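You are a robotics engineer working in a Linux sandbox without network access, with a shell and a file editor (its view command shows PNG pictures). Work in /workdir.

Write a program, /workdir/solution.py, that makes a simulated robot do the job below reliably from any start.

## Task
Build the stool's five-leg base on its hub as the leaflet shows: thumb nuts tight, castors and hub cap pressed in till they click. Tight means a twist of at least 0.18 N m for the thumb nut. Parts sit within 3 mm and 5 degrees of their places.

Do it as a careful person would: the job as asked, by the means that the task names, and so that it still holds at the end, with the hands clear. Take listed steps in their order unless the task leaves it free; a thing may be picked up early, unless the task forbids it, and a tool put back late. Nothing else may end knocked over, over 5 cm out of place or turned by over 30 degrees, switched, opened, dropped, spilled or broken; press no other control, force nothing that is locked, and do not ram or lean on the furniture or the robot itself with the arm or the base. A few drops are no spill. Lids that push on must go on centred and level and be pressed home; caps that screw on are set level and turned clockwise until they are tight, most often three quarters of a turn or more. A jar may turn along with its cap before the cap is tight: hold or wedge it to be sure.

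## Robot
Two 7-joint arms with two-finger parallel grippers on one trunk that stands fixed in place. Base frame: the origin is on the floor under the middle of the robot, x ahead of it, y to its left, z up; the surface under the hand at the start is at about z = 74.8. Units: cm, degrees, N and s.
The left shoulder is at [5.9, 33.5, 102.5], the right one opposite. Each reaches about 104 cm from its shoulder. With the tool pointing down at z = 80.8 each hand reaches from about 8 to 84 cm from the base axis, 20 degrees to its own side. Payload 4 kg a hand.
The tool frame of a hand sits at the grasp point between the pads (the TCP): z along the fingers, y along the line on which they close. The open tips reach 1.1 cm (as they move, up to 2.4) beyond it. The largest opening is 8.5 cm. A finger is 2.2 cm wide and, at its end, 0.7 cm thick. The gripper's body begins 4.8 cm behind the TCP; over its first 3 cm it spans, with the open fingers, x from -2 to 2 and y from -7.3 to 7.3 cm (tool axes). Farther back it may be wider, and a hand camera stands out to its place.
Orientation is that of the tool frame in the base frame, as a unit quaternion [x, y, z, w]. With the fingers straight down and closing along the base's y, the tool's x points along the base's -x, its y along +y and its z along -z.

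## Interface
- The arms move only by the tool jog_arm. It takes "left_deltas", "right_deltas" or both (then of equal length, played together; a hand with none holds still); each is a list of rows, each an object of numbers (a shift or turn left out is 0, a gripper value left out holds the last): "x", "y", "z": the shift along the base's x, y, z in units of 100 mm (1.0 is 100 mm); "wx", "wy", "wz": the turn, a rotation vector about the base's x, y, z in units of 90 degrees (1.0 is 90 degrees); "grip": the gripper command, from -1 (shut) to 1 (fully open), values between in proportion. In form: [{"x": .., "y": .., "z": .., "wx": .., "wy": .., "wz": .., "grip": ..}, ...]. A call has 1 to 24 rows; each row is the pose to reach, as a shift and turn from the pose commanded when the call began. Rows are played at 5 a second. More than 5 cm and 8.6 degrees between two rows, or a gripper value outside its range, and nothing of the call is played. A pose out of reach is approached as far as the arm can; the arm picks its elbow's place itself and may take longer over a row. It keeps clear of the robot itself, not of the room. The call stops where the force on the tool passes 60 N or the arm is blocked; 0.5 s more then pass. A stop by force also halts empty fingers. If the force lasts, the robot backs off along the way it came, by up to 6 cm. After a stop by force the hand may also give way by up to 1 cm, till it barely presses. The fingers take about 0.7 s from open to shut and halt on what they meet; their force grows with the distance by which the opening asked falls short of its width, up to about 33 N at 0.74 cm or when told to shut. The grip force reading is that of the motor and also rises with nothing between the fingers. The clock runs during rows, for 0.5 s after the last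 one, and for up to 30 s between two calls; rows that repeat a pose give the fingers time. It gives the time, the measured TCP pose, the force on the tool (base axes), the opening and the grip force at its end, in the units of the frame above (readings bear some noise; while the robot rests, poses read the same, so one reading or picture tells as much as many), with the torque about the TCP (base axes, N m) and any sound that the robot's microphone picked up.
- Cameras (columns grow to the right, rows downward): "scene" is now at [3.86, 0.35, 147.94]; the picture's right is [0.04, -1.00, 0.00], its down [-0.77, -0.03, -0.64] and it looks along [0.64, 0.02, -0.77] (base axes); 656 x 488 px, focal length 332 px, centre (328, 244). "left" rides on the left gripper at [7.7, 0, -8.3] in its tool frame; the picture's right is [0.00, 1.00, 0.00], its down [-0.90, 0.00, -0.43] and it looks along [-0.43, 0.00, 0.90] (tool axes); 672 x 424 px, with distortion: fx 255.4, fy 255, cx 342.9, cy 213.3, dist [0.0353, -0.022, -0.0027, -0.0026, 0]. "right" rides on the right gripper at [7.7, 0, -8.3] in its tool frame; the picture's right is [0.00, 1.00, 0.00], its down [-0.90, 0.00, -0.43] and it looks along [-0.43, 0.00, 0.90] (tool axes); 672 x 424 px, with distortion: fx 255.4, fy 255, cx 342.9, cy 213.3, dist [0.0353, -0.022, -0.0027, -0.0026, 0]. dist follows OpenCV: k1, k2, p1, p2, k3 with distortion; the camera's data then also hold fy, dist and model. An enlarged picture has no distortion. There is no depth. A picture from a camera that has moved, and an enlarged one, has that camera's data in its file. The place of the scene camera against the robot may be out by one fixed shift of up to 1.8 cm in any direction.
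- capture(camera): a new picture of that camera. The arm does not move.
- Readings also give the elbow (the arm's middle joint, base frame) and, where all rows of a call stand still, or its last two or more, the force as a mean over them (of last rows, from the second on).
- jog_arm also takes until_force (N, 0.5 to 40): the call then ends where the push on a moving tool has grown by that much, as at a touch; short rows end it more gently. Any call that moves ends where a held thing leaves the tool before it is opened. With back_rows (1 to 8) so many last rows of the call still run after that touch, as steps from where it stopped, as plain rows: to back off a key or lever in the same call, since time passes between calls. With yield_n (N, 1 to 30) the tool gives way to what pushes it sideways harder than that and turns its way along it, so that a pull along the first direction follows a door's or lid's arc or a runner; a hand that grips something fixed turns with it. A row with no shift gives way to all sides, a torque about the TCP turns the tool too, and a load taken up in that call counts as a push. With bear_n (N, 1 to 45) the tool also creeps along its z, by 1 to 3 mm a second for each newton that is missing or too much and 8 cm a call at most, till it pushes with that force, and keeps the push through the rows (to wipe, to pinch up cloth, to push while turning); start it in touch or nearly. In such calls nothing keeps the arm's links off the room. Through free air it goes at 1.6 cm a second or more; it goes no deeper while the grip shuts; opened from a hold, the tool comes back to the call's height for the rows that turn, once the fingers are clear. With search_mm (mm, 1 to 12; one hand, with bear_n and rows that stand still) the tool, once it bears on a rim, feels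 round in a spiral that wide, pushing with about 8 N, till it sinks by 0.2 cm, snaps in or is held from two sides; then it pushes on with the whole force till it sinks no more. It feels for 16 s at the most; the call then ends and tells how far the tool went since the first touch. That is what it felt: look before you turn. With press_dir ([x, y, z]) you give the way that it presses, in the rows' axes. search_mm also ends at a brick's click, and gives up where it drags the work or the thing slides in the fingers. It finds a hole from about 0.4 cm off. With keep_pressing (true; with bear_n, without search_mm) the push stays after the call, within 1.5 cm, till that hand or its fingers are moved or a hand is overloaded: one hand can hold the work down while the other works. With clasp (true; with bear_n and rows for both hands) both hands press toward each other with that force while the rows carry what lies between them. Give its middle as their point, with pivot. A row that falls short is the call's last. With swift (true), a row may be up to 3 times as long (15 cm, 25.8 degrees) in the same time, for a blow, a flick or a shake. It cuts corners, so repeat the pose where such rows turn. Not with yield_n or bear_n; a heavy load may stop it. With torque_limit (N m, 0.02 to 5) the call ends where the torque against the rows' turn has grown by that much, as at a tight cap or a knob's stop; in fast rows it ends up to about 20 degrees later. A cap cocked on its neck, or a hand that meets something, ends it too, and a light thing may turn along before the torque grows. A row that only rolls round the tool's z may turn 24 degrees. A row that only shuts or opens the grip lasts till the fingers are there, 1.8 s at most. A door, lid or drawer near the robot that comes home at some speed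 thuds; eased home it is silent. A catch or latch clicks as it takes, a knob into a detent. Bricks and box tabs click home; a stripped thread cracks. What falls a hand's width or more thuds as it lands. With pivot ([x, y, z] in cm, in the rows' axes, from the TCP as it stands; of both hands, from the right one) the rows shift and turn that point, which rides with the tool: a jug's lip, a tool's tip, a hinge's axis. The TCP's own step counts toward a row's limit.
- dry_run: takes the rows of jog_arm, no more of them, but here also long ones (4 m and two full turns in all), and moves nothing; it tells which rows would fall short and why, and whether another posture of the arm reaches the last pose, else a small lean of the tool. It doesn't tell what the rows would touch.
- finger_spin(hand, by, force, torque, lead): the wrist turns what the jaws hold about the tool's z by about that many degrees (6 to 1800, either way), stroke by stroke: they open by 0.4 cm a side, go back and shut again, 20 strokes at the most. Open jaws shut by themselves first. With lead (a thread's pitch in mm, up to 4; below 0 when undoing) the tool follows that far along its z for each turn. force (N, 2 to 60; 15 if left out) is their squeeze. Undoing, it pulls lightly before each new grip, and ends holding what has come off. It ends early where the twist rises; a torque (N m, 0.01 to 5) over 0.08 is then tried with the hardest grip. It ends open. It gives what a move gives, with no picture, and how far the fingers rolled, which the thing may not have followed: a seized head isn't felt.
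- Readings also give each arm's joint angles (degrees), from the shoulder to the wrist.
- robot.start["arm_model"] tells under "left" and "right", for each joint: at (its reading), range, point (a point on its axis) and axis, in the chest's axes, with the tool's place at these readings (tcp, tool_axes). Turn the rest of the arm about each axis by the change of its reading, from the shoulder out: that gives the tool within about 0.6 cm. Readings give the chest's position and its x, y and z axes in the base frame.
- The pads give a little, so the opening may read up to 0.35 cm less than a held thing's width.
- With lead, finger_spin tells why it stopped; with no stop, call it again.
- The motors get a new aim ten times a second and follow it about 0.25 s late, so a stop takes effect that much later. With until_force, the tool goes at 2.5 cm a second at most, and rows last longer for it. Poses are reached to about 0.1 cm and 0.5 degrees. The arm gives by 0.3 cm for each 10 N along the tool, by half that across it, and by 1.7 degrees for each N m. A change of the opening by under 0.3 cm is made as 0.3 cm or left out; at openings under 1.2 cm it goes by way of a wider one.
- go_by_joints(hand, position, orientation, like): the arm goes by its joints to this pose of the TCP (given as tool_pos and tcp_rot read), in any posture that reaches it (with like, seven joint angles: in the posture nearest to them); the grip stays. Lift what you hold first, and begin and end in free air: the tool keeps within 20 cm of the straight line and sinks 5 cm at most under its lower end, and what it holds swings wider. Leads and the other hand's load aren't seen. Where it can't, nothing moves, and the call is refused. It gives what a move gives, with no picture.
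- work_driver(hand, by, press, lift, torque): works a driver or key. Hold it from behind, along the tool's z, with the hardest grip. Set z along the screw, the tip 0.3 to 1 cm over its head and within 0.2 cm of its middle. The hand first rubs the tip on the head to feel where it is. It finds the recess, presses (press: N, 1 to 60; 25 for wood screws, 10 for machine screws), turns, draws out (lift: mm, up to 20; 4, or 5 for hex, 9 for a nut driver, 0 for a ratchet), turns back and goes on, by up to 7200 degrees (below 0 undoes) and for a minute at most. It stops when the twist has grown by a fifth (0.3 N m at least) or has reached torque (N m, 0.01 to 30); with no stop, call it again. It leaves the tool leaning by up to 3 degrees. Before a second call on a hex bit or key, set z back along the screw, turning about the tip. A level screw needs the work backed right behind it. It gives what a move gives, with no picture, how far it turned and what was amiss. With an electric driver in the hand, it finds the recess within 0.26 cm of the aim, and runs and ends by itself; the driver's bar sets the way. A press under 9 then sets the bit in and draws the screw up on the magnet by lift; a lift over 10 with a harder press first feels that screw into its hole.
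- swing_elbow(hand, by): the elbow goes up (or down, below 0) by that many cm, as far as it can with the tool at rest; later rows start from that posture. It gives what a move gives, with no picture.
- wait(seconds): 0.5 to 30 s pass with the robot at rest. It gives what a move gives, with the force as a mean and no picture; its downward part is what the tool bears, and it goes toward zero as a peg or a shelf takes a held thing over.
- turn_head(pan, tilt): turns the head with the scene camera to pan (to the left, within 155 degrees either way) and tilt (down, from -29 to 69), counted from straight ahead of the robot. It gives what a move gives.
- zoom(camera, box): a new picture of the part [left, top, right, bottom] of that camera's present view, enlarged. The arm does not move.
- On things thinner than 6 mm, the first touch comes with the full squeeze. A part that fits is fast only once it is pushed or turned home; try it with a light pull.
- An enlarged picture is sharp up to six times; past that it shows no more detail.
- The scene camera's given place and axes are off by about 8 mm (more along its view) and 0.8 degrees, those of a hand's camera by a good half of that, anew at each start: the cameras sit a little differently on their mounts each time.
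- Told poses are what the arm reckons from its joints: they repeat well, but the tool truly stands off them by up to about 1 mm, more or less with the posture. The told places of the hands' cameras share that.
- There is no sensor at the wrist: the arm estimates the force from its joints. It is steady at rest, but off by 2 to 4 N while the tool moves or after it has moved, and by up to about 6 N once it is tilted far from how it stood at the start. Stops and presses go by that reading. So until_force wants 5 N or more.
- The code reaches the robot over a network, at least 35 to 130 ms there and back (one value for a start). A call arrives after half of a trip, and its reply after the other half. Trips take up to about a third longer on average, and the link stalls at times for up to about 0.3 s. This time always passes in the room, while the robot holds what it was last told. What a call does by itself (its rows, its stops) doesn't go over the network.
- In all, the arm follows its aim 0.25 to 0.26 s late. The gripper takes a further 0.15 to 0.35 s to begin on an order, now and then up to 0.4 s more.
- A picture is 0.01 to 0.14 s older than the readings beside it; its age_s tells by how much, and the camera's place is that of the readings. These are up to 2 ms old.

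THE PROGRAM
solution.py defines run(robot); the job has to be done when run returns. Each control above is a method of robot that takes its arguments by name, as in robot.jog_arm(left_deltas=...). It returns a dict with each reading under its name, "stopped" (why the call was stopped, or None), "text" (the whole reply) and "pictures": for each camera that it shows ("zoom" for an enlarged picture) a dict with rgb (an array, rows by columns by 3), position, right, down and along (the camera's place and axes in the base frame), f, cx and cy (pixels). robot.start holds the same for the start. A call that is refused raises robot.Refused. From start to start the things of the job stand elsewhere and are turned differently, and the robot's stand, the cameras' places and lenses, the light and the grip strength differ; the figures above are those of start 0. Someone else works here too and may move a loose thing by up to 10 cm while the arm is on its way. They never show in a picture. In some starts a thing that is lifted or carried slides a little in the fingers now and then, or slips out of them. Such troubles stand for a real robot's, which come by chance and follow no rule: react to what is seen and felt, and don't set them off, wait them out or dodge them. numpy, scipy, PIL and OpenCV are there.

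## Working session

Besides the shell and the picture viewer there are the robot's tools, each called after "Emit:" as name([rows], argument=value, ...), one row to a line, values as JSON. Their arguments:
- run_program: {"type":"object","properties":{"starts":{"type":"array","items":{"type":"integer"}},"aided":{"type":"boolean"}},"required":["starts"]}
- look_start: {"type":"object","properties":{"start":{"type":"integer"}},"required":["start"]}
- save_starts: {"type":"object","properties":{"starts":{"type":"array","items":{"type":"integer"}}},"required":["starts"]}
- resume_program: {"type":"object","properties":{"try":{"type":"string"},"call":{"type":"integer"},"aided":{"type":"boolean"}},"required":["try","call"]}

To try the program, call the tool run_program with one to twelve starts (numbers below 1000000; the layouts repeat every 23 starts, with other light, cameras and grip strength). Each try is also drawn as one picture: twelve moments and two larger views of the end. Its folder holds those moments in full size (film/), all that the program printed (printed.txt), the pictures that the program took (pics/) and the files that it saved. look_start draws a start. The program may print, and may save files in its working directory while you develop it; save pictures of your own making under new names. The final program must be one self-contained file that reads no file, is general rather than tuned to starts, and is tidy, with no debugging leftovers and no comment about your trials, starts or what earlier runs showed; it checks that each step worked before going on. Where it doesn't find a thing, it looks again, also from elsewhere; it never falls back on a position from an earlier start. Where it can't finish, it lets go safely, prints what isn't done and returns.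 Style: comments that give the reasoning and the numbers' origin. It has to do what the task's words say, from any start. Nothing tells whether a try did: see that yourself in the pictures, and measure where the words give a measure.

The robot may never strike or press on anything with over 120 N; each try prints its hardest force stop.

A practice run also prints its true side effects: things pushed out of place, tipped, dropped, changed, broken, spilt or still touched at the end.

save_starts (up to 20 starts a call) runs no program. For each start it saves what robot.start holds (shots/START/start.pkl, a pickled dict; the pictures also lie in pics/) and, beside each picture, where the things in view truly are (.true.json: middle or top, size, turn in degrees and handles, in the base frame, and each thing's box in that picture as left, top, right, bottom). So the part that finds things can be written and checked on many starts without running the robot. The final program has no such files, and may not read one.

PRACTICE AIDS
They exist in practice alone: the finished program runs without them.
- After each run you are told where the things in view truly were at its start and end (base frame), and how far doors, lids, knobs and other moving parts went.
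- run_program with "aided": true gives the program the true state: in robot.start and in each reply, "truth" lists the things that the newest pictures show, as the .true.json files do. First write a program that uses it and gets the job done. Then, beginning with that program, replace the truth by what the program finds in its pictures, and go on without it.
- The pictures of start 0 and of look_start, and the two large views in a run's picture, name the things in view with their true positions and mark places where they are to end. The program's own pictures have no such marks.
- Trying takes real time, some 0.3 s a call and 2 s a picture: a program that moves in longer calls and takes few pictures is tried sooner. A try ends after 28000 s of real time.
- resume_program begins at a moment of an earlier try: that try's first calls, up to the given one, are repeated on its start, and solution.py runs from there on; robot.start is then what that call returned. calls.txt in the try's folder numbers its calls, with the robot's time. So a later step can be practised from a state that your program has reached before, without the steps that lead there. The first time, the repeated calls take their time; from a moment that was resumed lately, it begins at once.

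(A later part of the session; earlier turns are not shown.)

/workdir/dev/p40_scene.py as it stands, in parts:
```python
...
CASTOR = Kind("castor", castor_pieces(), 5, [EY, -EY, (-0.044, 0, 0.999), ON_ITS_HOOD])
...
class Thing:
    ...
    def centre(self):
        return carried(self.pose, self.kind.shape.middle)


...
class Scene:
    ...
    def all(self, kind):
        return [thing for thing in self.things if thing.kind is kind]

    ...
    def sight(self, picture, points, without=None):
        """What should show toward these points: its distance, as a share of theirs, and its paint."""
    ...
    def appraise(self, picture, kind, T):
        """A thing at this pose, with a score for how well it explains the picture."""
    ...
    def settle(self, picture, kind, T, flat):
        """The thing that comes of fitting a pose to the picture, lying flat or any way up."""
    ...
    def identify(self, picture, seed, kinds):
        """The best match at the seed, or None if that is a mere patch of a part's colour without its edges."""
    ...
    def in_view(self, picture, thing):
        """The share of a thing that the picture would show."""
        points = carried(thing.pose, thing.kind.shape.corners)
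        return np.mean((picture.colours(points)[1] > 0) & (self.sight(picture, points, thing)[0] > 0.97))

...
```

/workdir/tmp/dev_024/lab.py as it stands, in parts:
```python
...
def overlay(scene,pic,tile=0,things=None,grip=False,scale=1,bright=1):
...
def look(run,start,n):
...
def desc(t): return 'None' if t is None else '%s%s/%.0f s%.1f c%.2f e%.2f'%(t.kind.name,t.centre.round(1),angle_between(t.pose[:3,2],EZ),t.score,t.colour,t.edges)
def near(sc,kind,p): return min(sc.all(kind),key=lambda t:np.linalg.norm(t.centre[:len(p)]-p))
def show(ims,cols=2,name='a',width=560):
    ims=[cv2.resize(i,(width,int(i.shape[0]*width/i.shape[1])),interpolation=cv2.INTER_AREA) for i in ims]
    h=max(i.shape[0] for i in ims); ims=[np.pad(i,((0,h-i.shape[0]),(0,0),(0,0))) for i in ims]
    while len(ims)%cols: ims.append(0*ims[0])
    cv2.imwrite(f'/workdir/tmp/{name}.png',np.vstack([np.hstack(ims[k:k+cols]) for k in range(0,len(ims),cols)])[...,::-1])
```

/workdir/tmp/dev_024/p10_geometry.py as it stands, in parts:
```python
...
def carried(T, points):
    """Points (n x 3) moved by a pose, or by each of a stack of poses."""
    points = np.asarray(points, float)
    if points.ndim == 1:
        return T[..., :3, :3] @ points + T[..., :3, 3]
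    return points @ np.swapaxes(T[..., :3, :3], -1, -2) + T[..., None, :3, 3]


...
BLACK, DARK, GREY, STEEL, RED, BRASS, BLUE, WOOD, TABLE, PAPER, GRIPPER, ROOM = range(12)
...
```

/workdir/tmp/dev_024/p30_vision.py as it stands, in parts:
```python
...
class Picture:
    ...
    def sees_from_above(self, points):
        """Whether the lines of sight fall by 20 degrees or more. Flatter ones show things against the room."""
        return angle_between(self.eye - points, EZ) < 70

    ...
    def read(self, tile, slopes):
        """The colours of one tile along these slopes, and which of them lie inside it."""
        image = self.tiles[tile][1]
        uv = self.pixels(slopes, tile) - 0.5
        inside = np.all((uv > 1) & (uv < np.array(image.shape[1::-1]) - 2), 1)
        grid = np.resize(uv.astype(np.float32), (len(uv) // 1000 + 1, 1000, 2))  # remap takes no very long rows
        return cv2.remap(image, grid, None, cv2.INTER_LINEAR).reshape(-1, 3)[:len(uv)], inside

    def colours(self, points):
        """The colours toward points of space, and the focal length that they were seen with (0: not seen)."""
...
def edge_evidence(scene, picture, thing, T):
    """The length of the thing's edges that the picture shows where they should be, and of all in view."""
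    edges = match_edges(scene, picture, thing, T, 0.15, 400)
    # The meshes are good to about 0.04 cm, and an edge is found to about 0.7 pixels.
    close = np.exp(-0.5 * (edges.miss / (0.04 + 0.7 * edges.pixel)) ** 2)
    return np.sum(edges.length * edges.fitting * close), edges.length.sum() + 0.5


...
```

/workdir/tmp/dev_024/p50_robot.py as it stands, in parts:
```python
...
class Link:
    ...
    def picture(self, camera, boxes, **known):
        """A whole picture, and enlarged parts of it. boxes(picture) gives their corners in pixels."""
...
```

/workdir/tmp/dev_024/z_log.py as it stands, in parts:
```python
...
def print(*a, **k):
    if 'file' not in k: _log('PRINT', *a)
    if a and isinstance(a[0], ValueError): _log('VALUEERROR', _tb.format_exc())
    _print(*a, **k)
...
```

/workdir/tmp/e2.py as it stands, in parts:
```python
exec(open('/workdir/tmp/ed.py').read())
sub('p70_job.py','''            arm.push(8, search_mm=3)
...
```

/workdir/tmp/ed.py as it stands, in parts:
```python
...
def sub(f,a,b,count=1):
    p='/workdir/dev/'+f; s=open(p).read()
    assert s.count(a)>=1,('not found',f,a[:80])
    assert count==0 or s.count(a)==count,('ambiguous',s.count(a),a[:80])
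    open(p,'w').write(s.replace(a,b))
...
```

```bash
cd /workdir; cat > tmp/c6.py <<'E'
exec(open('/workdir/dev/lab.py').read())
for n in (162,170,183,190,195,205,213,230):
    sc,pic,d=look(26,121,n)
    print(n,'T',[(t['centre'],t['tilt']) for t in d['truth'] if 'castor' in t['name']])
    print('   M',[(t.centre.round(1).tolist(),round(t.trust,2)) for t in sc.all(CASTOR)])
sc,pic,d=look(26,121,190)
show([overlay(sc,pic,0,scale=2,bright=1.3)],1,width=1100)
E
python tmp/c6.py; ./ev.sh 26 121 217 12 250; sed -n '/def recheck\|def refit\|def verify/,$p' dev/p40_scene.py | head -0; sed -n 400,472p dev/p40_scene.py
```

```text
162 T [([54.6, -11.6, 77.4], 90), ([33.1, -25.5, 78.6], 3), ([51.9, -49.8, 76.2], 90), ([53.2, -23.5, 78.6], 3), ([42.2, -20.2, 76.2], 90)]
   M [([51.7, -49.6, 76.3], np.float64(0.41)), ([54.5, -11.6, 77.5], np.float64(0.4)), ([53.0, -23.7, 78.8], 0.55), ([42.1, -20.2, 76.3], np.float64(0.74)), ([32.9, -25.5, 78.8], 0.55)]
170 T [([54.6, -11.6, 77.4], 90), ([33.1, -25.5, 78.6], 3), ([51.9, -49.8, 76.2], 90), ([53.2, -23.5, 78.6], 3), ([42.2, -20.2, 76.2], 90)]
   M [([51.7, -49.6, 76.3], np.float64(0.41)), ([54.5, -11.6, 77.5], np.float64(0.4)), ([53.0, -23.7, 78.8], 0.55), ([42.1, -20.2, 76.3], np.float64(0.74)), ([33.0, -25.5, 78.7], np.float64(0.81))]
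183 T [([45.0, -25.4, 82.5], 0), ([33.1, -25.5, 78.6], 3), ([51.9, -49.8, 76.2], 90), ([53.2, -23.5, 78.6], 3), ([42.2, -20.2, 76.2], 90)]
   M [([51.7, -49.6, 76.3], np.float64(0.41)), ([42.1, -20.2, 76.3], np.float64(0.74)), ([33.0, -25.5, 78.7], np.float64(0.81)), ([53.1, -23.5, 78.7], np.float64(0.74)), ([44.9, -25.5, 82.7], 0)]
190 T [([45.0, -25.4, 78.6], 1), ([33.1, -25.5, 78.6], 3), ([51.9, -49.8, 76.2], 90), ([53.2, -23.5, 78.6], 3), ([42.2, -20.2, 76.2], 90)]
   M [([51.7, -49.6, 76.3], np.float64(0.41)), ([42.1, -20.2, 76.3], np.float64(0.74)), ([33.0, -25.5, 78.7], np.float64(0.81)), ([53.1, -23.5, 78.7], np.float64(0.74)), ([44.9, -25.5, 78.8], 0.55)]
195 T [([45.0, -25.4, 78.6], 1), ([33.1, -25.5, 78.6], 3), ([51.9, -49.8, 76.2], 90), ([53.2, -23.5, 78.6], 3), ([42.2, -20.2, 76.2], 90)]
   M [([51.7, -49.6, 76.3], np.float64(0.41)), ([42.1, -20.2, 76.3], np.float64(0.74)), ([53.1, -23.4, 78.7], np.float64(0.75)), ([44.8, -25.4, 78.7], np.float64(0.6)), ([67.6, -39.6, 77.5], np.float64(0.13))]
205 T [([45.0, -25.4, 78.6], 1), ([33.1, -25.5, 78.6], 3), ([51.9, -49.8, 76.2], 90), ([53.2, -23.5, 78.6], 3), ([42.2, -20.2, 76.2], 90)]
   M [([51.7, -49.6, 76.3], np.float64(0.41)), ([42.1, -20.2, 76.3], np.float64(0.74)), ([53.1, -23.4, 78.7], np.float64(0.75)), ([44.8, -25.4, 78.7], np.float64(0.6)), ([65.7, -20.6, 77.8], np.float64(0.58))]
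213 T [([45.0, -25.4, 78.6], 1), ([33.1, -25.5, 78.6], 3), ([51.9, -49.8, 76.2], 90), ([53.2, -23.5, 78.6], 3), ([42.2, -20.2, 76.2], 90)]
   M [([51.7, -49.6, 76.3], np.float64(0.41)), ([65.7, -20.6, 77.8], np.float64(0.58)), ([44.9, -25.4, 78.7], np.float64(0.75)), ([42.1, -20.2, 76.3], np.float64(0.88)), ([53.2, -23.5, 78.7], np.float64(0.62))]
230 T [([45.0, -25.4, 78.6], 1), ([32.4, -26.4, 78.6], 3), ([51.9, -49.8, 76.2], 90), ([53.2, -23.5, 78.6], 3), ([70.6, 28.5, 76.2], 90)]
   M [([51.7, -49.6, 76.3], np.float64(0.41)), ([65.7, -20.6, 77.8], np.float64(0.58)), ([44.9, -25.4, 78.7], np.float64(0.75)), ([42.1, -20.2, 76.3], 0), ([53.2, -23.5, 78.7], np.float64(0.62))]
#217 PRINT the left arm fell short of a pose; it is set down to be taken anew
#217 refuge [69.14 32.23 76.33] [0 1. 0.] 30.00000000010846
#219 stopped stopped in row 15 (left hand): the held thing left the tool
#219 PRINT a part slipped out of the fingers
#220 look everywhere; missing []
#229 refresh 2s new castor[32.3 -26.5 78.7]/3 e0.41; new castor[70.7 28.7 76.3]/90 e0.41; gone castor[65.7 -20.6 77.8]; gone castor[42.1 -20.2 76.3]
#229 table 20 ['hub[46.4 -0.5 77.9]/0 e0.13', 'kit[46.4 -33.4 75.7]/0 e0.35', 'leaflet[80.9 1.8 87.4]/0 e0.47', 'clamp ring[36.8 -38.6 76.3]/0 e0.62']
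#229 inspect left leg[61.9 13.6 75.3]/0 e0.47 -> hub[46. 4. 78.] c1.0 w3.0+2.0 lean 0/0
#235 TRANSFER left leg[61.9 13.5 75.3]/0 e0.91 -> hub[46. 4. 78.] c-1.3 w3.0+2.0 lean 0/0
#236 short row 11 (row 11: joint 7 at its end (1 is at the shoulder); short by 0.4 cm and 48.0 degrees; another posture of the arm reaches the last pose)
#237 TRANSFER left leg[61.9 13.5 75.3]/0 e0.91 -> hub[41. 3. 78.] c-1.3 w3.0+2.0 lean 0/0
#243 between True e0.88 [-0.02 -0.02 0.01] 0.3 true[0.11 0.06 -0.14]/0
        self.things.append(best)

    def still_there(self, picture, thing):
        """Whether the picture agrees with a pose that is well known. A hand's camera may correct it a little."""
        T = fit(self, [picture], thing, thing.pose, leeway(0.15, 0.5), (0.5, 0.3, 0.15))
        agrees = edge_share(self, picture, thing, T) > 0.4
        if agrees and picture.gripper:
            thing.pose = T
        return agrees

    def reconsider(self, picture, thing):
        """Fits a loose thing anew, or forgets it if the picture shows that it isn't there."""
        def away(other):
            return np.linalg.norm(other.centre - thing.centre)

        thing.known = thing.known and self.still_there(picture, thing)
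        if thing.known:
            return
        self.things.remove(thing)
        kind = thing.kind
        fits = [self.settle(picture, kind, kind.levelled(thing.pose), True)] if kind.tilt(thing.pose) < 8 else []
        if not fits or fits[0].edges < 0.8:
            fits.append(self.settle(picture, kind, thing.pose, False))
        # Against the room, or against things of its own colour, only the edges can tell that it is still there.
        same = best_of(fits) or next((other for other in fits if other.edges > 0.65), None)
        agrees = same and away(same) < 0.8 and turned_apart(kind, same.pose, thing.pose) < 12
        # Some sides of a part tell little about its pose, and such a view doesn't overrule a better one at once.
        if agrees and thing.trust >= SURE:
            same.score *= 1.3
        best = same if same and same.edges > 0.7 else best_of([same, self.identify(picture, thing.centre, [kind])])
        vacant = self.appraise(picture, kind, thing.pose).colour < 0.8
        if best and (best.trust >= min(SURE, thing.trust) or (vacant and away(best) > 2.5)):
            thing = best
        elif agrees:
            thing.seen_in = picture.number
        elif best or not vacant:
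            thing.trust *= 0.7
        else:
            return
        self.things.append(thing)

    def refresh(self, picture, centre, radius):
        """Brings what is known of the loose things within the radius up to date."""
        self.ground = Heights(self, [thing for thing in self.things if thing.fixed])
        for thing in sorted(self.loose(), key=lambda thing: np.linalg.norm(thing.centre - picture.eye)):
            near = np.linalg.norm((thing.centre - centre)[:2]) < radius
            if near and picture.sees_from_above(thing.centre) and self.in_view(picture, thing) > 0.55:
                self.reconsider(picture, thing)
        # The task says that somebody may move a thing by up to 10 cm.
        self.search(picture, PARTS, centre, radius + 10)

    def missing(self, kinds):
        """Those of the kinds of which fewer are known than the leaflet lists."""
        return [kind for kind in kinds if len(self.all(kind)) < kind.count]


def best_of(things):
    return max((thing for thing in things if thing and thing.likely), key=lambda thing: thing.score, default=None)


def turned_apart(kind, poses, T):
    """By how many degrees poses of a kind differ from T in a way that matters."""
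    if kind.round:
        return angle_between(poses[..., :3, 2], T[:3, 2])
    return np.linalg.norm(step_of(inverse(T) @ poses)[..., 3:], axis=-1)


def ring_turn(picture, T):
    """By how much the ring has to be turned for its holes to lie where the plate shows five spots."""
    radii = np.array([(STUD_CIRCLE + step, 0, RING_PLATE) for step in (-0.7, 0, 0.7)])
    colours, focal = picture.colours(carried(T @ turn(EZ, np.arange(360.0)), radii))
    spots = np.min([np.abs(colours[:, 1] - colours[:, k]).sum(1) for k in (0, 2)], 0) * (focal > 0).all(1)
    return np.argmax(ndimage.uniform_filter1d(np.sqrt(spots).reshape(5, 72).sum(0), 7, mode="wrap"))
```

View /workdir/tmp/a.png

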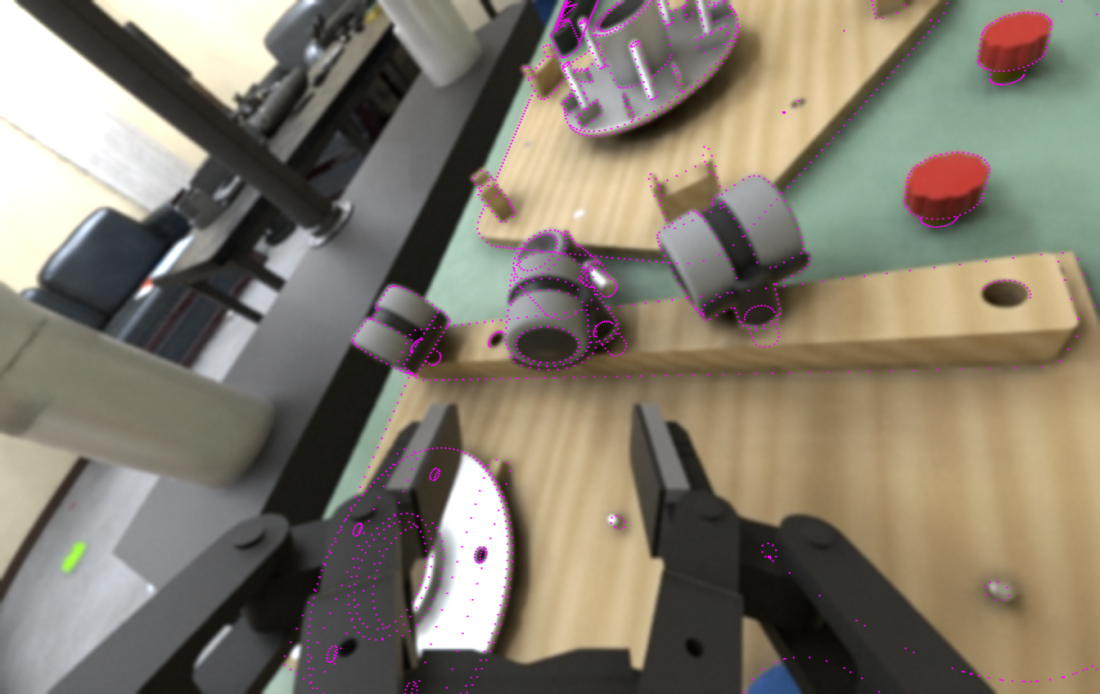

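```bash
cd /workdir; sed -n 160,400p dev/p40_scene.py
```

```text
        """The middle of the hub's disc."""
        return self.stand.pose[:3, 3]

    def all(self, kind):
        return [thing for thing in self.things if thing.kind is kind]

    def loose(self, kind=None):
        return [thing for thing in self.things if not thing.fixed and kind in (None, thing.kind)]

    def within_table(self, points):
        """How far points lie inside the table's edge."""
        along = unit(np.roll(self.table, -1, 0) - self.table)
        inward = np.column_stack([-along[:, 1], along[:, 0]])
        return np.min(points[..., :2] @ inward.T - np.sum(self.table * inward, 1), -1)

    def sight(self, picture, points, without=None):
        """What should show toward these points: its distance, as a share of theirs, and its paint."""
        eye = picture.eye
        rays = points - eye
        depth = (self.table_height - eye[2]) / np.minimum(rays[:, 2], -1e-6)
        paint = np.where(self.within_table(eye + depth[:, None] * rays) > 0.3, TABLE, ROOM)
        ways = unit(rays)
        bodies = [(thing.kind.shape, thing.pose) for thing in self.things if thing is not without]
        for shape, T in bodies + ([picture.gripper] if picture.gripper else []):
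            to_middle = carried(T, shape.middle) - eye
            tangent = to_middle @ to_middle - shape.radius ** 2
            near = np.flatnonzero(ways @ to_middle > (np.sqrt(tangent) if tangent > 0 else -np.inf))
            if len(near):
                far, face = shape.cast(carried(inverse(T), eye), rays[near] @ T[:3, :3])
                first = far < depth[near]
                depth[near[first]], paint[near[first]] = far[first], shape.paints[face[first]]
        return depth, paint

    def gains(self, picture, grid):
        """Toward a grid of points: how much better each paint explains the colour than the known things do."""
        colours, focal = picture.colours(grid)
        depth, paint = (a.reshape(focal.shape) for a in self.sight(picture, grid.reshape(-1, 3)))
        like = likeness(colours)
        # A paint that should show in the next cell will do too, as nothing is known quite exactly.
        expected = ndimage.maximum_filter(paint[..., None] == np.arange(ROOM + 1), (3, 3, 1))
        gain = like - np.where(expected, like, -9).max(-1, keepdims=True)
        gain[(focal == 0) | expected[..., PAPER:].any(-1)] = 0
        return gain, depth

    def find_table(self, picture):
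        """The table's edge is the smallest rectangle round the largest patch of its colour."""
        grid = carried(turn(EZ, self.bearing), square(400, 0.5) + (60, 0, self.table_height))
        colours, focal = picture.colours(grid)
        green = ndimage.binary_opening((likeness(colours)[..., TABLE] > -0.3) & (focal > 0), iterations=2)
        patches, count = ndimage.label(green)
        sizes = np.bincount(patches.ravel(), minlength=count + 2)[1:]
        large = np.isin(patches, 1 + np.flatnonzero(sizes > 0.1 * sizes.max()))
        if large.any():
            self.table = cv2.boxPoints(cv2.minAreaRect(grid[large][:, :2].astype(np.float32))).astype(float)

    def guesses(self, picture, kind, seed):
        """Poses near the seed that this kind's templates suggest, the best first, and their gains."""
        frames, templates = kind.templates
        # First the templates are shifted widely by every other cell, and then cell by cell round the best place.
        for stride, span in ((2, 6), (1, 2)):
            # The grid is square to the line of sight, but laid level, which takes the perspective out of flat things.
            view = pose(seed) @ frame_along(unit(seed - picture.eye))
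            size = 2 * int(0.71 * SIDE + 1.42 * stride * span) + 1  # wide enough to be turned by 45 degrees
            grid = carried(view, square(size, kind.cell))
            grid -= (grid[..., 2:] - seed[2]) * view[:3, 2] / view[2, 2]
            gain = np.ascontiguousarray(self.gains(picture, grid)[0][..., kind.paints])
            side, scores = SIDE + 2 * stride * span, []
            for roll in turn(EZ, ROLLS)[:, :2, :2]:
                warp = np.column_stack([roll, (size - 1) / 2 - roll.sum(1) * (side - 1) / 2])
                rolled = cv2.warpAffine(gain, warp, (side, side), flags=cv2.INTER_LINEAR | cv2.WARP_INVERSE_MAP)
                windows = np.lib.stride_tricks.sliding_window_view(np.atleast_3d(rolled), (SIDE, SIDE), (0, 1))
                scores.append(windows[::stride, ::stride].reshape(-1, templates.shape[1]) @ templates.T)
            scores = np.array(scores) * kind.cell ** 2
            scores, place = scores.max(1), scores.argmax(1)
            rolls, shifts = (view @ turn(EZ, ROLLS))[:, None], square(2 * span + 1, stride * kind.cell)
            middles = (rolls[..., :3, :3] @ shifts.reshape(-1, 3, 1)[place])[..., 0]
            middles += seed - middles[..., 2:] * view[:3, 2] / view[2, 2]
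            poses = rolls @ inverse(frames)
            poses[..., :3, 3] = middles - poses[..., :3, :3] @ kind.shape.middle
            if kind in FIXTURES:
                # Fixtures stand upright and face the worker's side of the table.
                askew = np.abs(wrapped(heading(poses[..., :3, 0]) - self.facing))
                scores[(kind.tilt(poses) > 13) | (askew > 40)] = -np.inf
            order = np.argsort(-scores, None)
            seed = middles.reshape(-1, 3)[order[0]]
        return poses.reshape(-1, 4, 4)[order], scores.ravel()[order]

    def rested(self, picture, kind, T, shrink=0.6):
        """The pose moved along the line of sight till its lowest points rest on the table or on something fixed."""
        way = carried(T, kind.shape.middle) - picture.eye
        points = carried(T, kind.shape.edge_points)
        points = points[points[:, 2] < points[:, 2].min() + 0.3]
        moves = (self.table_height - points[:, 2].min() + np.arange(0, 10, 0.05))[:, None] * way / way[2]
        if kind in FIXTURES:
            return pose(moves[0]) @ T
        # The map is shrunk, so that a thing that lies against a side isn't lifted onto it; but the ring's
        # bars on the kit are only 1 cm wide, and mustn't vanish.
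        shrink = min(shrink, 0.2) if kind is RING else shrink
        clear = self.ground.rise(points[::2] + moves[:, None], -shrink).max(1) < 0.03
        return pose(moves[np.argmax(clear)]) @ T

    def appraise(self, picture, kind, T):
        """A thing at this pose, with a score for how well it explains the picture."""
        thing, eye = Thing(kind, T), picture.eye
        thing.seen_in = picture.number
        grid = carried(pose(thing.centre) @ frame_along(unit(thing.centre - eye)), square(43, kind.cell / 1.4))
        gain, known = self.gains(picture, grid)
        depth, face = kind.shape.cast(carried(inverse(T), eye), (grid.reshape(-1, 3) - eye) @ T[:3, :3])
        gain = gain.reshape(len(face), -1)[np.arange(len(face)), kind.shape.paints[face]]
        gain = gain[depth < known.ravel() + 1 / np.linalg.norm(thing.centre - eye)]
        shown, length = edge_evidence(self, picture, thing, T)
        thing.colour, thing.edges = gain.sum() / max(1, np.sum(face >= 0)), shown / length
        thing.trust = thing.edges if picture.gripper else thing.edges / 2
        # Sizes count as at the table's distance, or else a pose would gain just by being farther away.
        scale = (eye[2] - self.table_height) / (eye[2] - thing.centre[2])
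        # A quarter of any edges meet some edge of the picture by chance.
        thing.score = gain.sum() * (scale * kind.cell / 1.4) ** 2 + 2 * scale * (shown - 0.25 * length)
        return thing

    def settle(self, picture, kind, T, flat):
        """The thing that comes of fitting a pose to the picture, lying flat or any way up."""
        wide = max(0.45, 2.2 * kind.cell)  # a template's guess is good to about two of its cells
        thing = Thing(kind, T)
        view, turns = frame_along(unit(thing.centre - picture.eye)), (0, 0, 10) if flat else 12
        spread = leeway((wide, wide, 0), turns) if kind in FIXTURES else leeway((wide, wide, 0.7), turns, view)
        T = fit(self, [picture], thing, T, spread, (wide, wide, 0.7 * wide, 0.45 * wide), count=200)
        if kind is RING:
            T = T @ turn(EZ, ring_turn(picture, T))
        T = fit(self, [picture], thing, T, spread, (0.3 * wide, 0.2, 0.12), count=250)
        # One picture tells the distance only by the size; the surface under the thing tells it better.
        options = [self.rested(picture, kind, T, shrink) for shrink in (0.6, 0)]
        on_surface = min(options, key=lambda option: abs(option[2, 3] - T[2, 3]))
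        supported = abs(on_surface[2, 3] - T[2, 3]) < 0.02 * np.linalg.norm(thing.centre - picture.eye)
        thing = self.appraise(picture, kind, on_surface if supported else T)
        # Most things lie flat on something fixed, so any other pose has to be clearly better.
        thing.score *= (1 if flat else 0.93) * (1 if supported else 0.93)
        if kind is CASTOR and self.would_topple(thing.pose):
            thing.score, thing.edges, thing.trust = 0.6 * np.array([thing.score, thing.edges, thing.trust])
        return thing

    def would_topple(self, T):
        """A castor hardly stands unless its stem is in a hole. From above it looks the same when turned right round."""
        holes = [hole for kit in self.all(KIT) for hole in kit.pose @ RAIL_HOLES]
        holes += [leg.pose @ shift(LEG_LENGTH) for leg in self.all(LEG)]
        stem = carried(T, STEM_MIDDLE)
        return angle_between(T[:3, 2], EZ) < 40 and all(np.linalg.norm(stem[:2] - hole[:2, 3]) > 1 for hole in holes)

    def best_match(self, picture, seed, kinds, aloft=False):
        """The thing of one of these kinds that best explains what shows at the seed, or None.

        It is taken to rest on what lies along the line of sight or, if aloft, to be about as high as the seed.
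        """
        guesses = {kind: self.guesses(picture, kind, seed) for kind in kinds}
        top = max(scores[0] for _, scores in guesses.values())
        best = None
        for flat, (kind, (poses, scores)) in itertools.product((True, False), guesses.items()):
            if not flat and (kind in FIXTURES or (best and best.edges > 0.75)):
                continue
            # The few best guesses that differ clearly are fitted. A leg has the most ways of lying flat.
            left = poses[(scores > max((0.5 if flat else 0.75) * top, 1)) & (kind.tilt(poses) < (16 if flat else 180))]
            for _ in range(6 if kind is LEG and flat else 4):
                if len(left):
                    guess = kind.levelled(left[0]) if flat else left[0]
                    guess = guess if aloft else self.rested(picture, kind, guess)
                    best = best_of([best, self.settle(picture, kind, guess, flat)])
                    left = left[turned_apart(kind, left, left[0]) > (12 if kind in FIXTURES else 30)]
        return best

    def identify(self, picture, seed, kinds):
        """The best match at the seed, or None if that is a mere patch of a part's colour without its edges."""
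        def at_height(point, height):
            return point + (picture.eye - point) * (height - point[2]) / (picture.eye - point)[2]

        thing = self.best_match(picture, seed, kinds)
        if thing and thing.fixed:
            # The templates tell a fixture's turn only roughly, and its fit may have stuck at the wrong edges.
            turned = thing.pose @ turn(EZ, [-24.0, -12, 12, 24])
            return best_of([thing] + [self.settle(picture, thing.kind, T, True) for T in turned])
        if thing and thing.edges < 0.4:
            # The seed may have been on the part's rim: try again from its middle.
            thing = best_of([thing, self.best_match(picture, at_height(thing.centre, seed[2]), [thing.kind])])
        # A part that was dropped may hang on the rail or the base, with its middle up to 10 cm over the table.
        for height in self.table_height + np.array([5.5, 9]):
            higher = at_height(seed, height)
            if kinds[0] in PARTS and not (thing and thing.edges > SURE) and self.ground.rise(higher, 3) > -4.5:
                thing = best_of([thing, self.best_match(picture, higher, kinds, aloft=True)])
        return thing if thing and thing.edges > 0.1 else None

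    def search(self, picture, kinds, centre, radius):
        """Adds the things of these kinds that show within the radius and that aren't known yet."""
        size, widest = (0.4, 4) if kinds is PARTS else (1.0, 20)
        grid = square(2 * int(radius / size), size) + (*centre[:2], self.table_height + 2)
        untried = (self.within_table(grid) > -3) & picture.sees_from_above(grid)
        gain, misses = None, 0
        while misses < 10 and self.missing(kinds):
            missing = self.missing(kinds)
            if gain is None:
                gain = self.gains(picture, grid)[0].clip(0)
            # The seed is the strongest patch, of about a thing's size, of a paint that nothing known explains.
            blurs = [min(kind.shape.radius, widest) / 4 / size for kind in missing]
            strength = [ndimage.gaussian_filter(gain[..., k.paints].max(-1), blur) for k, blur in zip(missing, blurs)]
            strongest = np.max(strength, 0) * untried
            at = np.unravel_index(np.argmax(strongest), untried.shape)
            if strongest[at] < 0.9:
                return
            untried &= np.linalg.norm(grid - grid[at], axis=-1) >= 4 * size
            fitting = [kind for kind, patches in zip(missing, strength) if patches[at] > 0.5 * strongest[at]]
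            thing = self.identify(picture, grid[at], fitting)
            if thing:
                self.things.append(thing)
                gain = None
            else:
                misses += 1

    def in_view(self, picture, thing):
        """The share of a thing that the picture would show."""
        points = carried(thing.pose, thing.kind.shape.corners)
        return np.mean((picture.colours(points)[1] > 0) & (self.sight(picture, points, thing)[0] > 0.97))

    def fit_to_all(self, pictures, kind, T, reaches):
        """The thing that comes of fitting a pose to several pictures together."""
        thing = Thing(kind, fit(self, pictures, Thing(kind, T), T, leeway(1, 15), reaches, count=200))
        each = [self.appraise(picture, kind, thing.pose) for picture in pictures]
        thing.score, thing.trust = np.mean([(one.score, one.trust) for one in each], 0)
        return thing

    def cross_check(self, pictures, thing):
        """Gives a loose thing the pose that best explains pictures from several sides."""
        def best_fit(poses, reaches):
            return max((self.fit_to_all(pictures, thing.kind, T, reaches) for T in poses), key=lambda one: one.score)

        self.things.remove(thing)
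        readings = [thing] + [self.identify(picture, thing.centre, [thing.kind]) for picture in pictures]
        best = best_fit([one.pose for one in readings if one], (1.5, 1, 0.6, 0.3, 0.15))
        if thing.kind is CASTOR:
            # Its wheels look the same however it is turned about its axle, so every such turn is tried.
            turns = turn(EZ, [[0.0], [180]]) @ turn(EY, np.arange(0.0, 360, 30))
            best = best_fit(best.pose @ turns.reshape(-1, 4, 4), (1, 0.6, 0.3, 0.15))
        best = best_fit([best.pose], (0.3, 0.2, 0.12))
        best.known = best.trust > 0.4
        self.things.append(best)
```

```bash
cd /workdir; cat > tmp/c7.py <<'E'
exec(open('/workdir/dev/lab.py').read())
sc,pic,d=look(26,121,190)
t=near(sc,CASTOR,(33,-25.5)); print(sc.in_view(pic,t), pic.sees_from_above(t.centre))
sc.things.remove(t)
print(desc(sc.appraise(pic,CASTOR,t.pose)))
print(desc(sc.settle(pic,CASTOR,t.pose,False)))
print(desc(sc.identify(pic,t.centre,[CASTOR])))
print(edge_evidence(sc,pic,t,t.pose))
E
python tmp/c7.py
```

```text
0.9334677419354839 True
castor[ 33.  -25.5  78.7]/3 s19.0 c0.10 e0.48
castor[ 33.1 -25.5  78.8]/1 s28.7 c0.17 e0.62
None
(np.float64(12.155973167117901), np.float64(25.21960204113234))
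```

```bash
cd /workdir; cat > tmp/c8.py <<'E'
exec(open('/workdir/dev/lab.py').read())
ims=[]
sc,pic,d=look(26,121,205); ph=near(sc,CASTOR,(65.7,-20.6))
sc,pic,d=look(26,121,195); old=near(sc,CASTOR,(67.6,-39.6)); sc.things.remove(old)
print(desc(sc.appraise(pic,CASTOR,ph.pose)), edge_evidence(sc,pic,ph,ph.pose))
ims.append(overlay(sc,pic,0,things=[ph],scale=2,bright=1.3))
sc,pic,d=look(26,121,190)
print(desc(sc.appraise(pic,CASTOR,old.pose)), edge_evidence(sc,pic,old,old.pose))
ims.append(overlay(sc,pic,0,things=[old],scale=2,bright=1.3))
show(ims,2,width=800)
E
python tmp/c8.py; sed -n '/^def edge_evidence/,/^def edge_share/p' dev/p30_vision.py; grep -n "SURE =\|SURE,\|SHOWN\|DOUBTFUL" dev/p40_scene.py dev/p30_vision.py | head; grep -n "PAPER" dev/p10*.py dev/p30*.py | head
```

```text
castor[ 65.7 -20.6  77.8]/130 s34.2 c0.86 e0.58 (np.float64(7.463967857903508), np.float64(12.978618717982402))
castor[ 67.6 -39.6  77.5]/166 s71.2 c2.37 e0.13 (np.float64(5.695426577214097), np.float64(42.641010185604756))
def edge_evidence(scene, picture, thing, T):
    """The length of the thing's edges that the picture shows where they should be, and of all in view."""
    edges = match_edges(scene, picture, thing, T, 0.15, 400)
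    # The meshes are good to about 0.04 cm, and an edge is found to about 0.7 pixels.
    close = np.exp(-0.5 * (edges.miss / (0.04 + 0.7 * edges.pixel)) ** 2)
    return np.sum(edges.length * edges.fitting * close), edges.length.sum() + 0.5


def edge_share(scene, picture, thing, T):
dev/p40_scene.py:9:SURE = 0.55  # a share of a thing's edges; a wrong pose can find up to about half of them in a picture
dev/p40_scene.py:10:SHOWN = 0.35  # less will do to confirm a pose that is expected, since a quarter of any edges are found by chance
dev/p40_scene.py:11:DOUBTFUL = 0.3  # hardly more than that quarter
dev/p40_scene.py:431:        if best and (best.trust >= min(SURE, thing.trust) or (vacant and away(best) > 2.5)):
dev/p10_geometry.py:84:BLACK, DARK, GREY, STEEL, RED, BRASS, BLUE, WOOD, TABLE, PAPER, GRIPPER, ROOM = range(12)
dev/p30_vision.py:17:           (TABLE, (4.6, -0.165, -0.115), (0.3, 0.04, 0.035)), (PAPER, (5.1, 0.01, -0.03), (0.2, 0.03, 0.04))]
```

View /workdir/tmp/a.png

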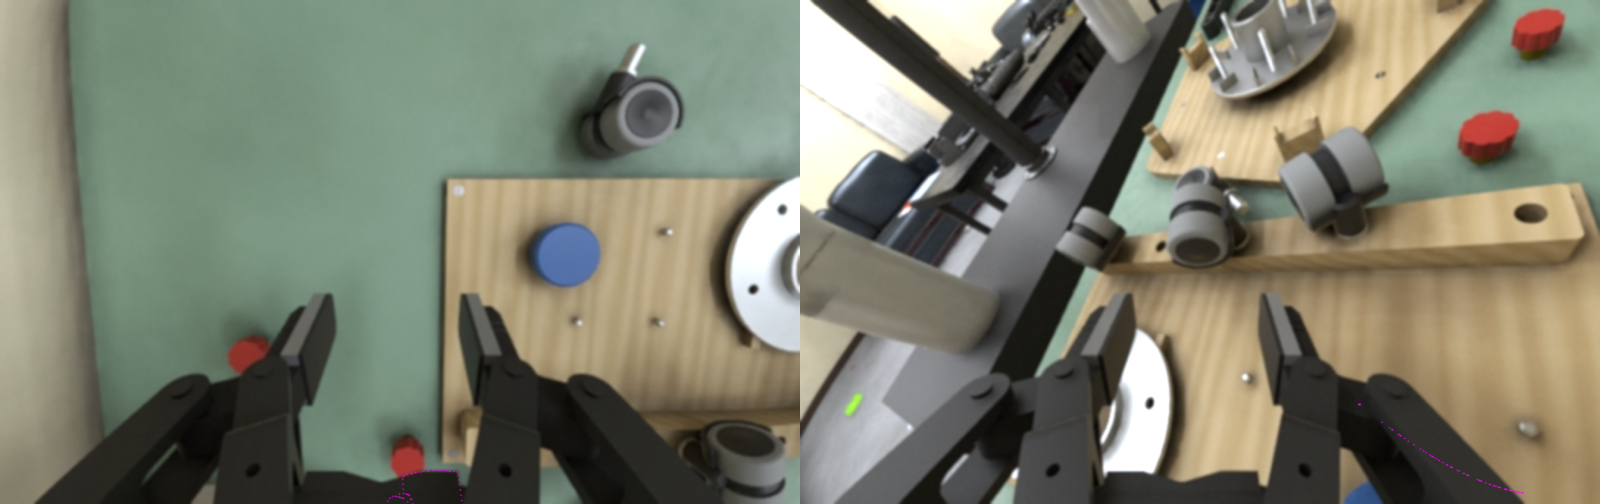

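```bash
cd /workdir; sed -n 20,125p dev/p30_vision.py
```

```text
def colour_features(rgb):
    logs = np.log(rgb + 10)  # the 10 keeps the grain of dark places from counting as colour
    return np.stack([logs.mean(-1), logs[..., 0] - logs[..., 1], logs[..., 2] - logs[..., 1]], -1)


@functools.lru_cache(None)
def paint_table():
    """For every colour, the logarithm of how well each paint explains it: 0 at best, and -3 at worst."""
    levels = ((np.arange(LEVELS, dtype=np.float32) + 0.5) / LEVELS) ** 2 * 400
    features = colour_features(np.stack(np.meshgrid(levels, levels, levels, indexing="ij"), -1).reshape(-1, 3))
    density = np.zeros((len(features), ROOM + 1), np.float32)
    for paint, mean, spread in COLOURS:
        # Long tails, since shadows and reflections throw colours far off.
        density[:, paint] += (1 + np.sum(((features - mean) / spread) ** 2, 1) / 6) ** -4.5 / np.prod(spread)
    table = np.log(0.05 + 0.95 * density / density.max(1, keepdims=True))
    table[:, GRIPPER:] = 0
    return table


def likeness(colours):
    """The rows of the paint table for these colours."""
    level = np.minimum(np.sqrt(colours / 400) * LEVELS, LEVELS - 1).astype(np.int32)
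    return paint_table()[level @ np.array([LEVELS ** 2, LEVELS, 1], np.int32)]


class Camera:
    def __init__(self, name):
        self.name = name
        self.mount = np.eye(4)  # where the camera truly is, seen from its told place


class Picture:
    """A whole picture of one camera, with the enlarged parts that were taken from the same place."""

    numbers = itertools.count(1)

    def __init__(self, camera, shot, offset=(0, 0, 0), gripper=None):
        self.number = next(self.numbers)
        axes = Rotation.from_matrix(np.column_stack([shot["right"], shot["down"], shot["along"]])).as_matrix()
        self.camera, self.told, self.gripper = camera, pose(shot["position"] + np.array(offset), axes), gripper
        self.balance = np.ones(3, np.float32)
        self.tiles = [(shot, cv2.GaussianBlur(shot["rgb"].astype(np.float32), (0, 0), 0.7))]

    @property
    def frame(self):
        return self.told @ self.camera.mount

    @property
    def eye(self):
        return self.frame[:3, 3]

    def add(self, shot):
        """An enlarged part has its own exposure: match it to the whole picture."""
        image = cv2.GaussianBlur(shot["rgb"].astype(np.float32), (0, 0), 0.9)
        v, u = np.mgrid[10:image.shape[0] - 10:8, 10:image.shape[1] - 10:8]
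        rays = np.stack([u - shot["cx"], v - shot["cy"], np.full(u.shape, shot["f"])], -1)
        whole = self.read(0, self.slopes(carried(self.frame, rays)).reshape(-1, 2))[0].mean(0)
        self.tiles.append((shot, image * whole / image[v, u].mean((0, 1))))

    def sees_from_above(self, points):
        """Whether the lines of sight fall by 20 degrees or more. Flatter ones show things against the room."""
        return angle_between(self.eye - points, EZ) < 70

    def cropped(self):
        """Only the enlarged parts."""
        part = copy.copy(self)
        part.tiles = self.tiles[1:]
        return part

    def slopes(self, points):
        """The ways to these points, as x and y over z in the camera's frame."""
        frame = self.frame
        local = (points - frame[:3, 3]) @ frame[:3, :3]
        # The lens formula folds back beyond a slope of about 2, which is outside every picture.
        return np.clip(local[..., :2] / np.maximum(local[..., 2:], 1e-3), -1.8, 1.8)

    def pixels(self, slopes, tile=0):
        shot = self.tiles[tile][0]
        x, y = slopes[..., 0], slopes[..., 1]
        if shot.get("dist") is not None:
            k1, k2, p1, p2, k3 = shot["dist"]
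            r = x * x + y * y
            radial = 1 + r * (k1 + r * (k2 + r * k3))
            x, y = (x * radial + 2 * p1 * x * y + p2 * (r + 2 * x * x),
                    y * radial + 2 * p2 * x * y + p1 * (r + 2 * y * y))
        return np.stack([shot["f"] * x + shot["cx"], shot.get("fy", shot["f"]) * y + shot["cy"]], -1)

    def read(self, tile, slopes):
        """The colours of one tile along these slopes, and which of them lie inside it."""
        image = self.tiles[tile][1]
        uv = self.pixels(slopes, tile) - 0.5
        inside = np.all((uv > 1) & (uv < np.array(image.shape[1::-1]) - 2), 1)
        grid = np.resize(uv.astype(np.float32), (len(uv) // 1000 + 1, 1000, 2))  # remap takes no very long rows
        return cv2.remap(image, grid, None, cv2.INTER_LINEAR).reshape(-1, 3)[:len(uv)], inside

    def colours(self, points):
        """The colours toward points of space, and the focal length that they were seen with (0: not seen)."""
        slopes = self.slopes(points).reshape(-1, 2)
        colours, focal = np.zeros((len(slopes), 3), np.float32), np.zeros(len(slopes))
        for tile in sorted(range(len(self.tiles)), key=lambda k: -self.tiles[k][0]["f"]):
            unread = np.flatnonzero(focal == 0)
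            if len(unread):
                values, inside = self.read(tile, slopes[unread])
                colours[unread[inside]], focal[unread[inside]] = values[inside], self.tiles[tile][0]["f"]
        return (colours * self.balance).reshape(points.shape), focal.reshape(points.shape[:-1])
```

```bash
cd /workdir; cat > tmp/e3.py <<'E'
exec(open('/workdir/tmp/ed.py').read())
sub('p30_vision.py','''        # The lens formula folds back beyond a slope of about 2, which is outside every picture.
        return np.clip(local[..., :2] / np.maximum(local[..., 2:], 1e-3), -1.8, 1.8)
''','''        return np.clip(local[..., :2] / np.maximum(local[..., 2:], 1e-3), -3, 3)  # 3 is outside every picture
''')
sub('p30_vision.py','''            r = x * x + y * y
''','''            r = np.minimum(x * x + y * y, 2.9)  # beyond the picture's corners the formula would fold back
''')
E
python tmp/e3.py; cat > tmp/c9.py <<'E'
exec(open('/workdir/dev/lab.py').read())
ims=[]
for run,s,n in ((26,121,195),(26,121,36),(26,122,60),(26,120,700)):
    sc,pic,d=look(run,s,n)
    sh=pic.tiles[0][0]; 
    X,Y=np.meshgrid(np.linspace(-1.7,1.7,900),np.linspace(-1.1,1.1,600))
    P=carried(pic.frame,np.stack([X,Y,1+0*X],-1).reshape(-1,3)*30)
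    sc.things=[]
    dep,paint=sc.sight(pic,P)
    col,f=pic.colours(P); im=np.clip(col*2.2,0,255).reshape(600,900,3).astype(np.uint8); m=(paint==GRIPPER).reshape(600,900).astype(np.uint8)
    cs,_=cv2.findContours(m,cv2.RETR_LIST,cv2.CHAIN_APPROX_NONE); cv2.drawContours(im,cs,-1,(255,0,255),1)
    ims.append(im[250:560]); print(d['opening'],d['cam'],sh['dist'],sh['f'],sh['cx'],sh['cy'])
show(ims,2,width=900)
E
python tmp/c9.py
```

```text
5.27 right [ 0.04 -0.02 -0.   -0.    0.  ] 255.4 342.9 213.3
8.53 left [ 0.04 -0.02 -0.   -0.    0.  ] 255.4 342.9 213.3
8.5 right [ 0.04 -0.02 -0.   -0.    0.  ] 255.4 342.9 213.3
5.29 right [ 0.04 -0.02 -0.   -0.    0.  ] 255.4 342.9 213.3
```

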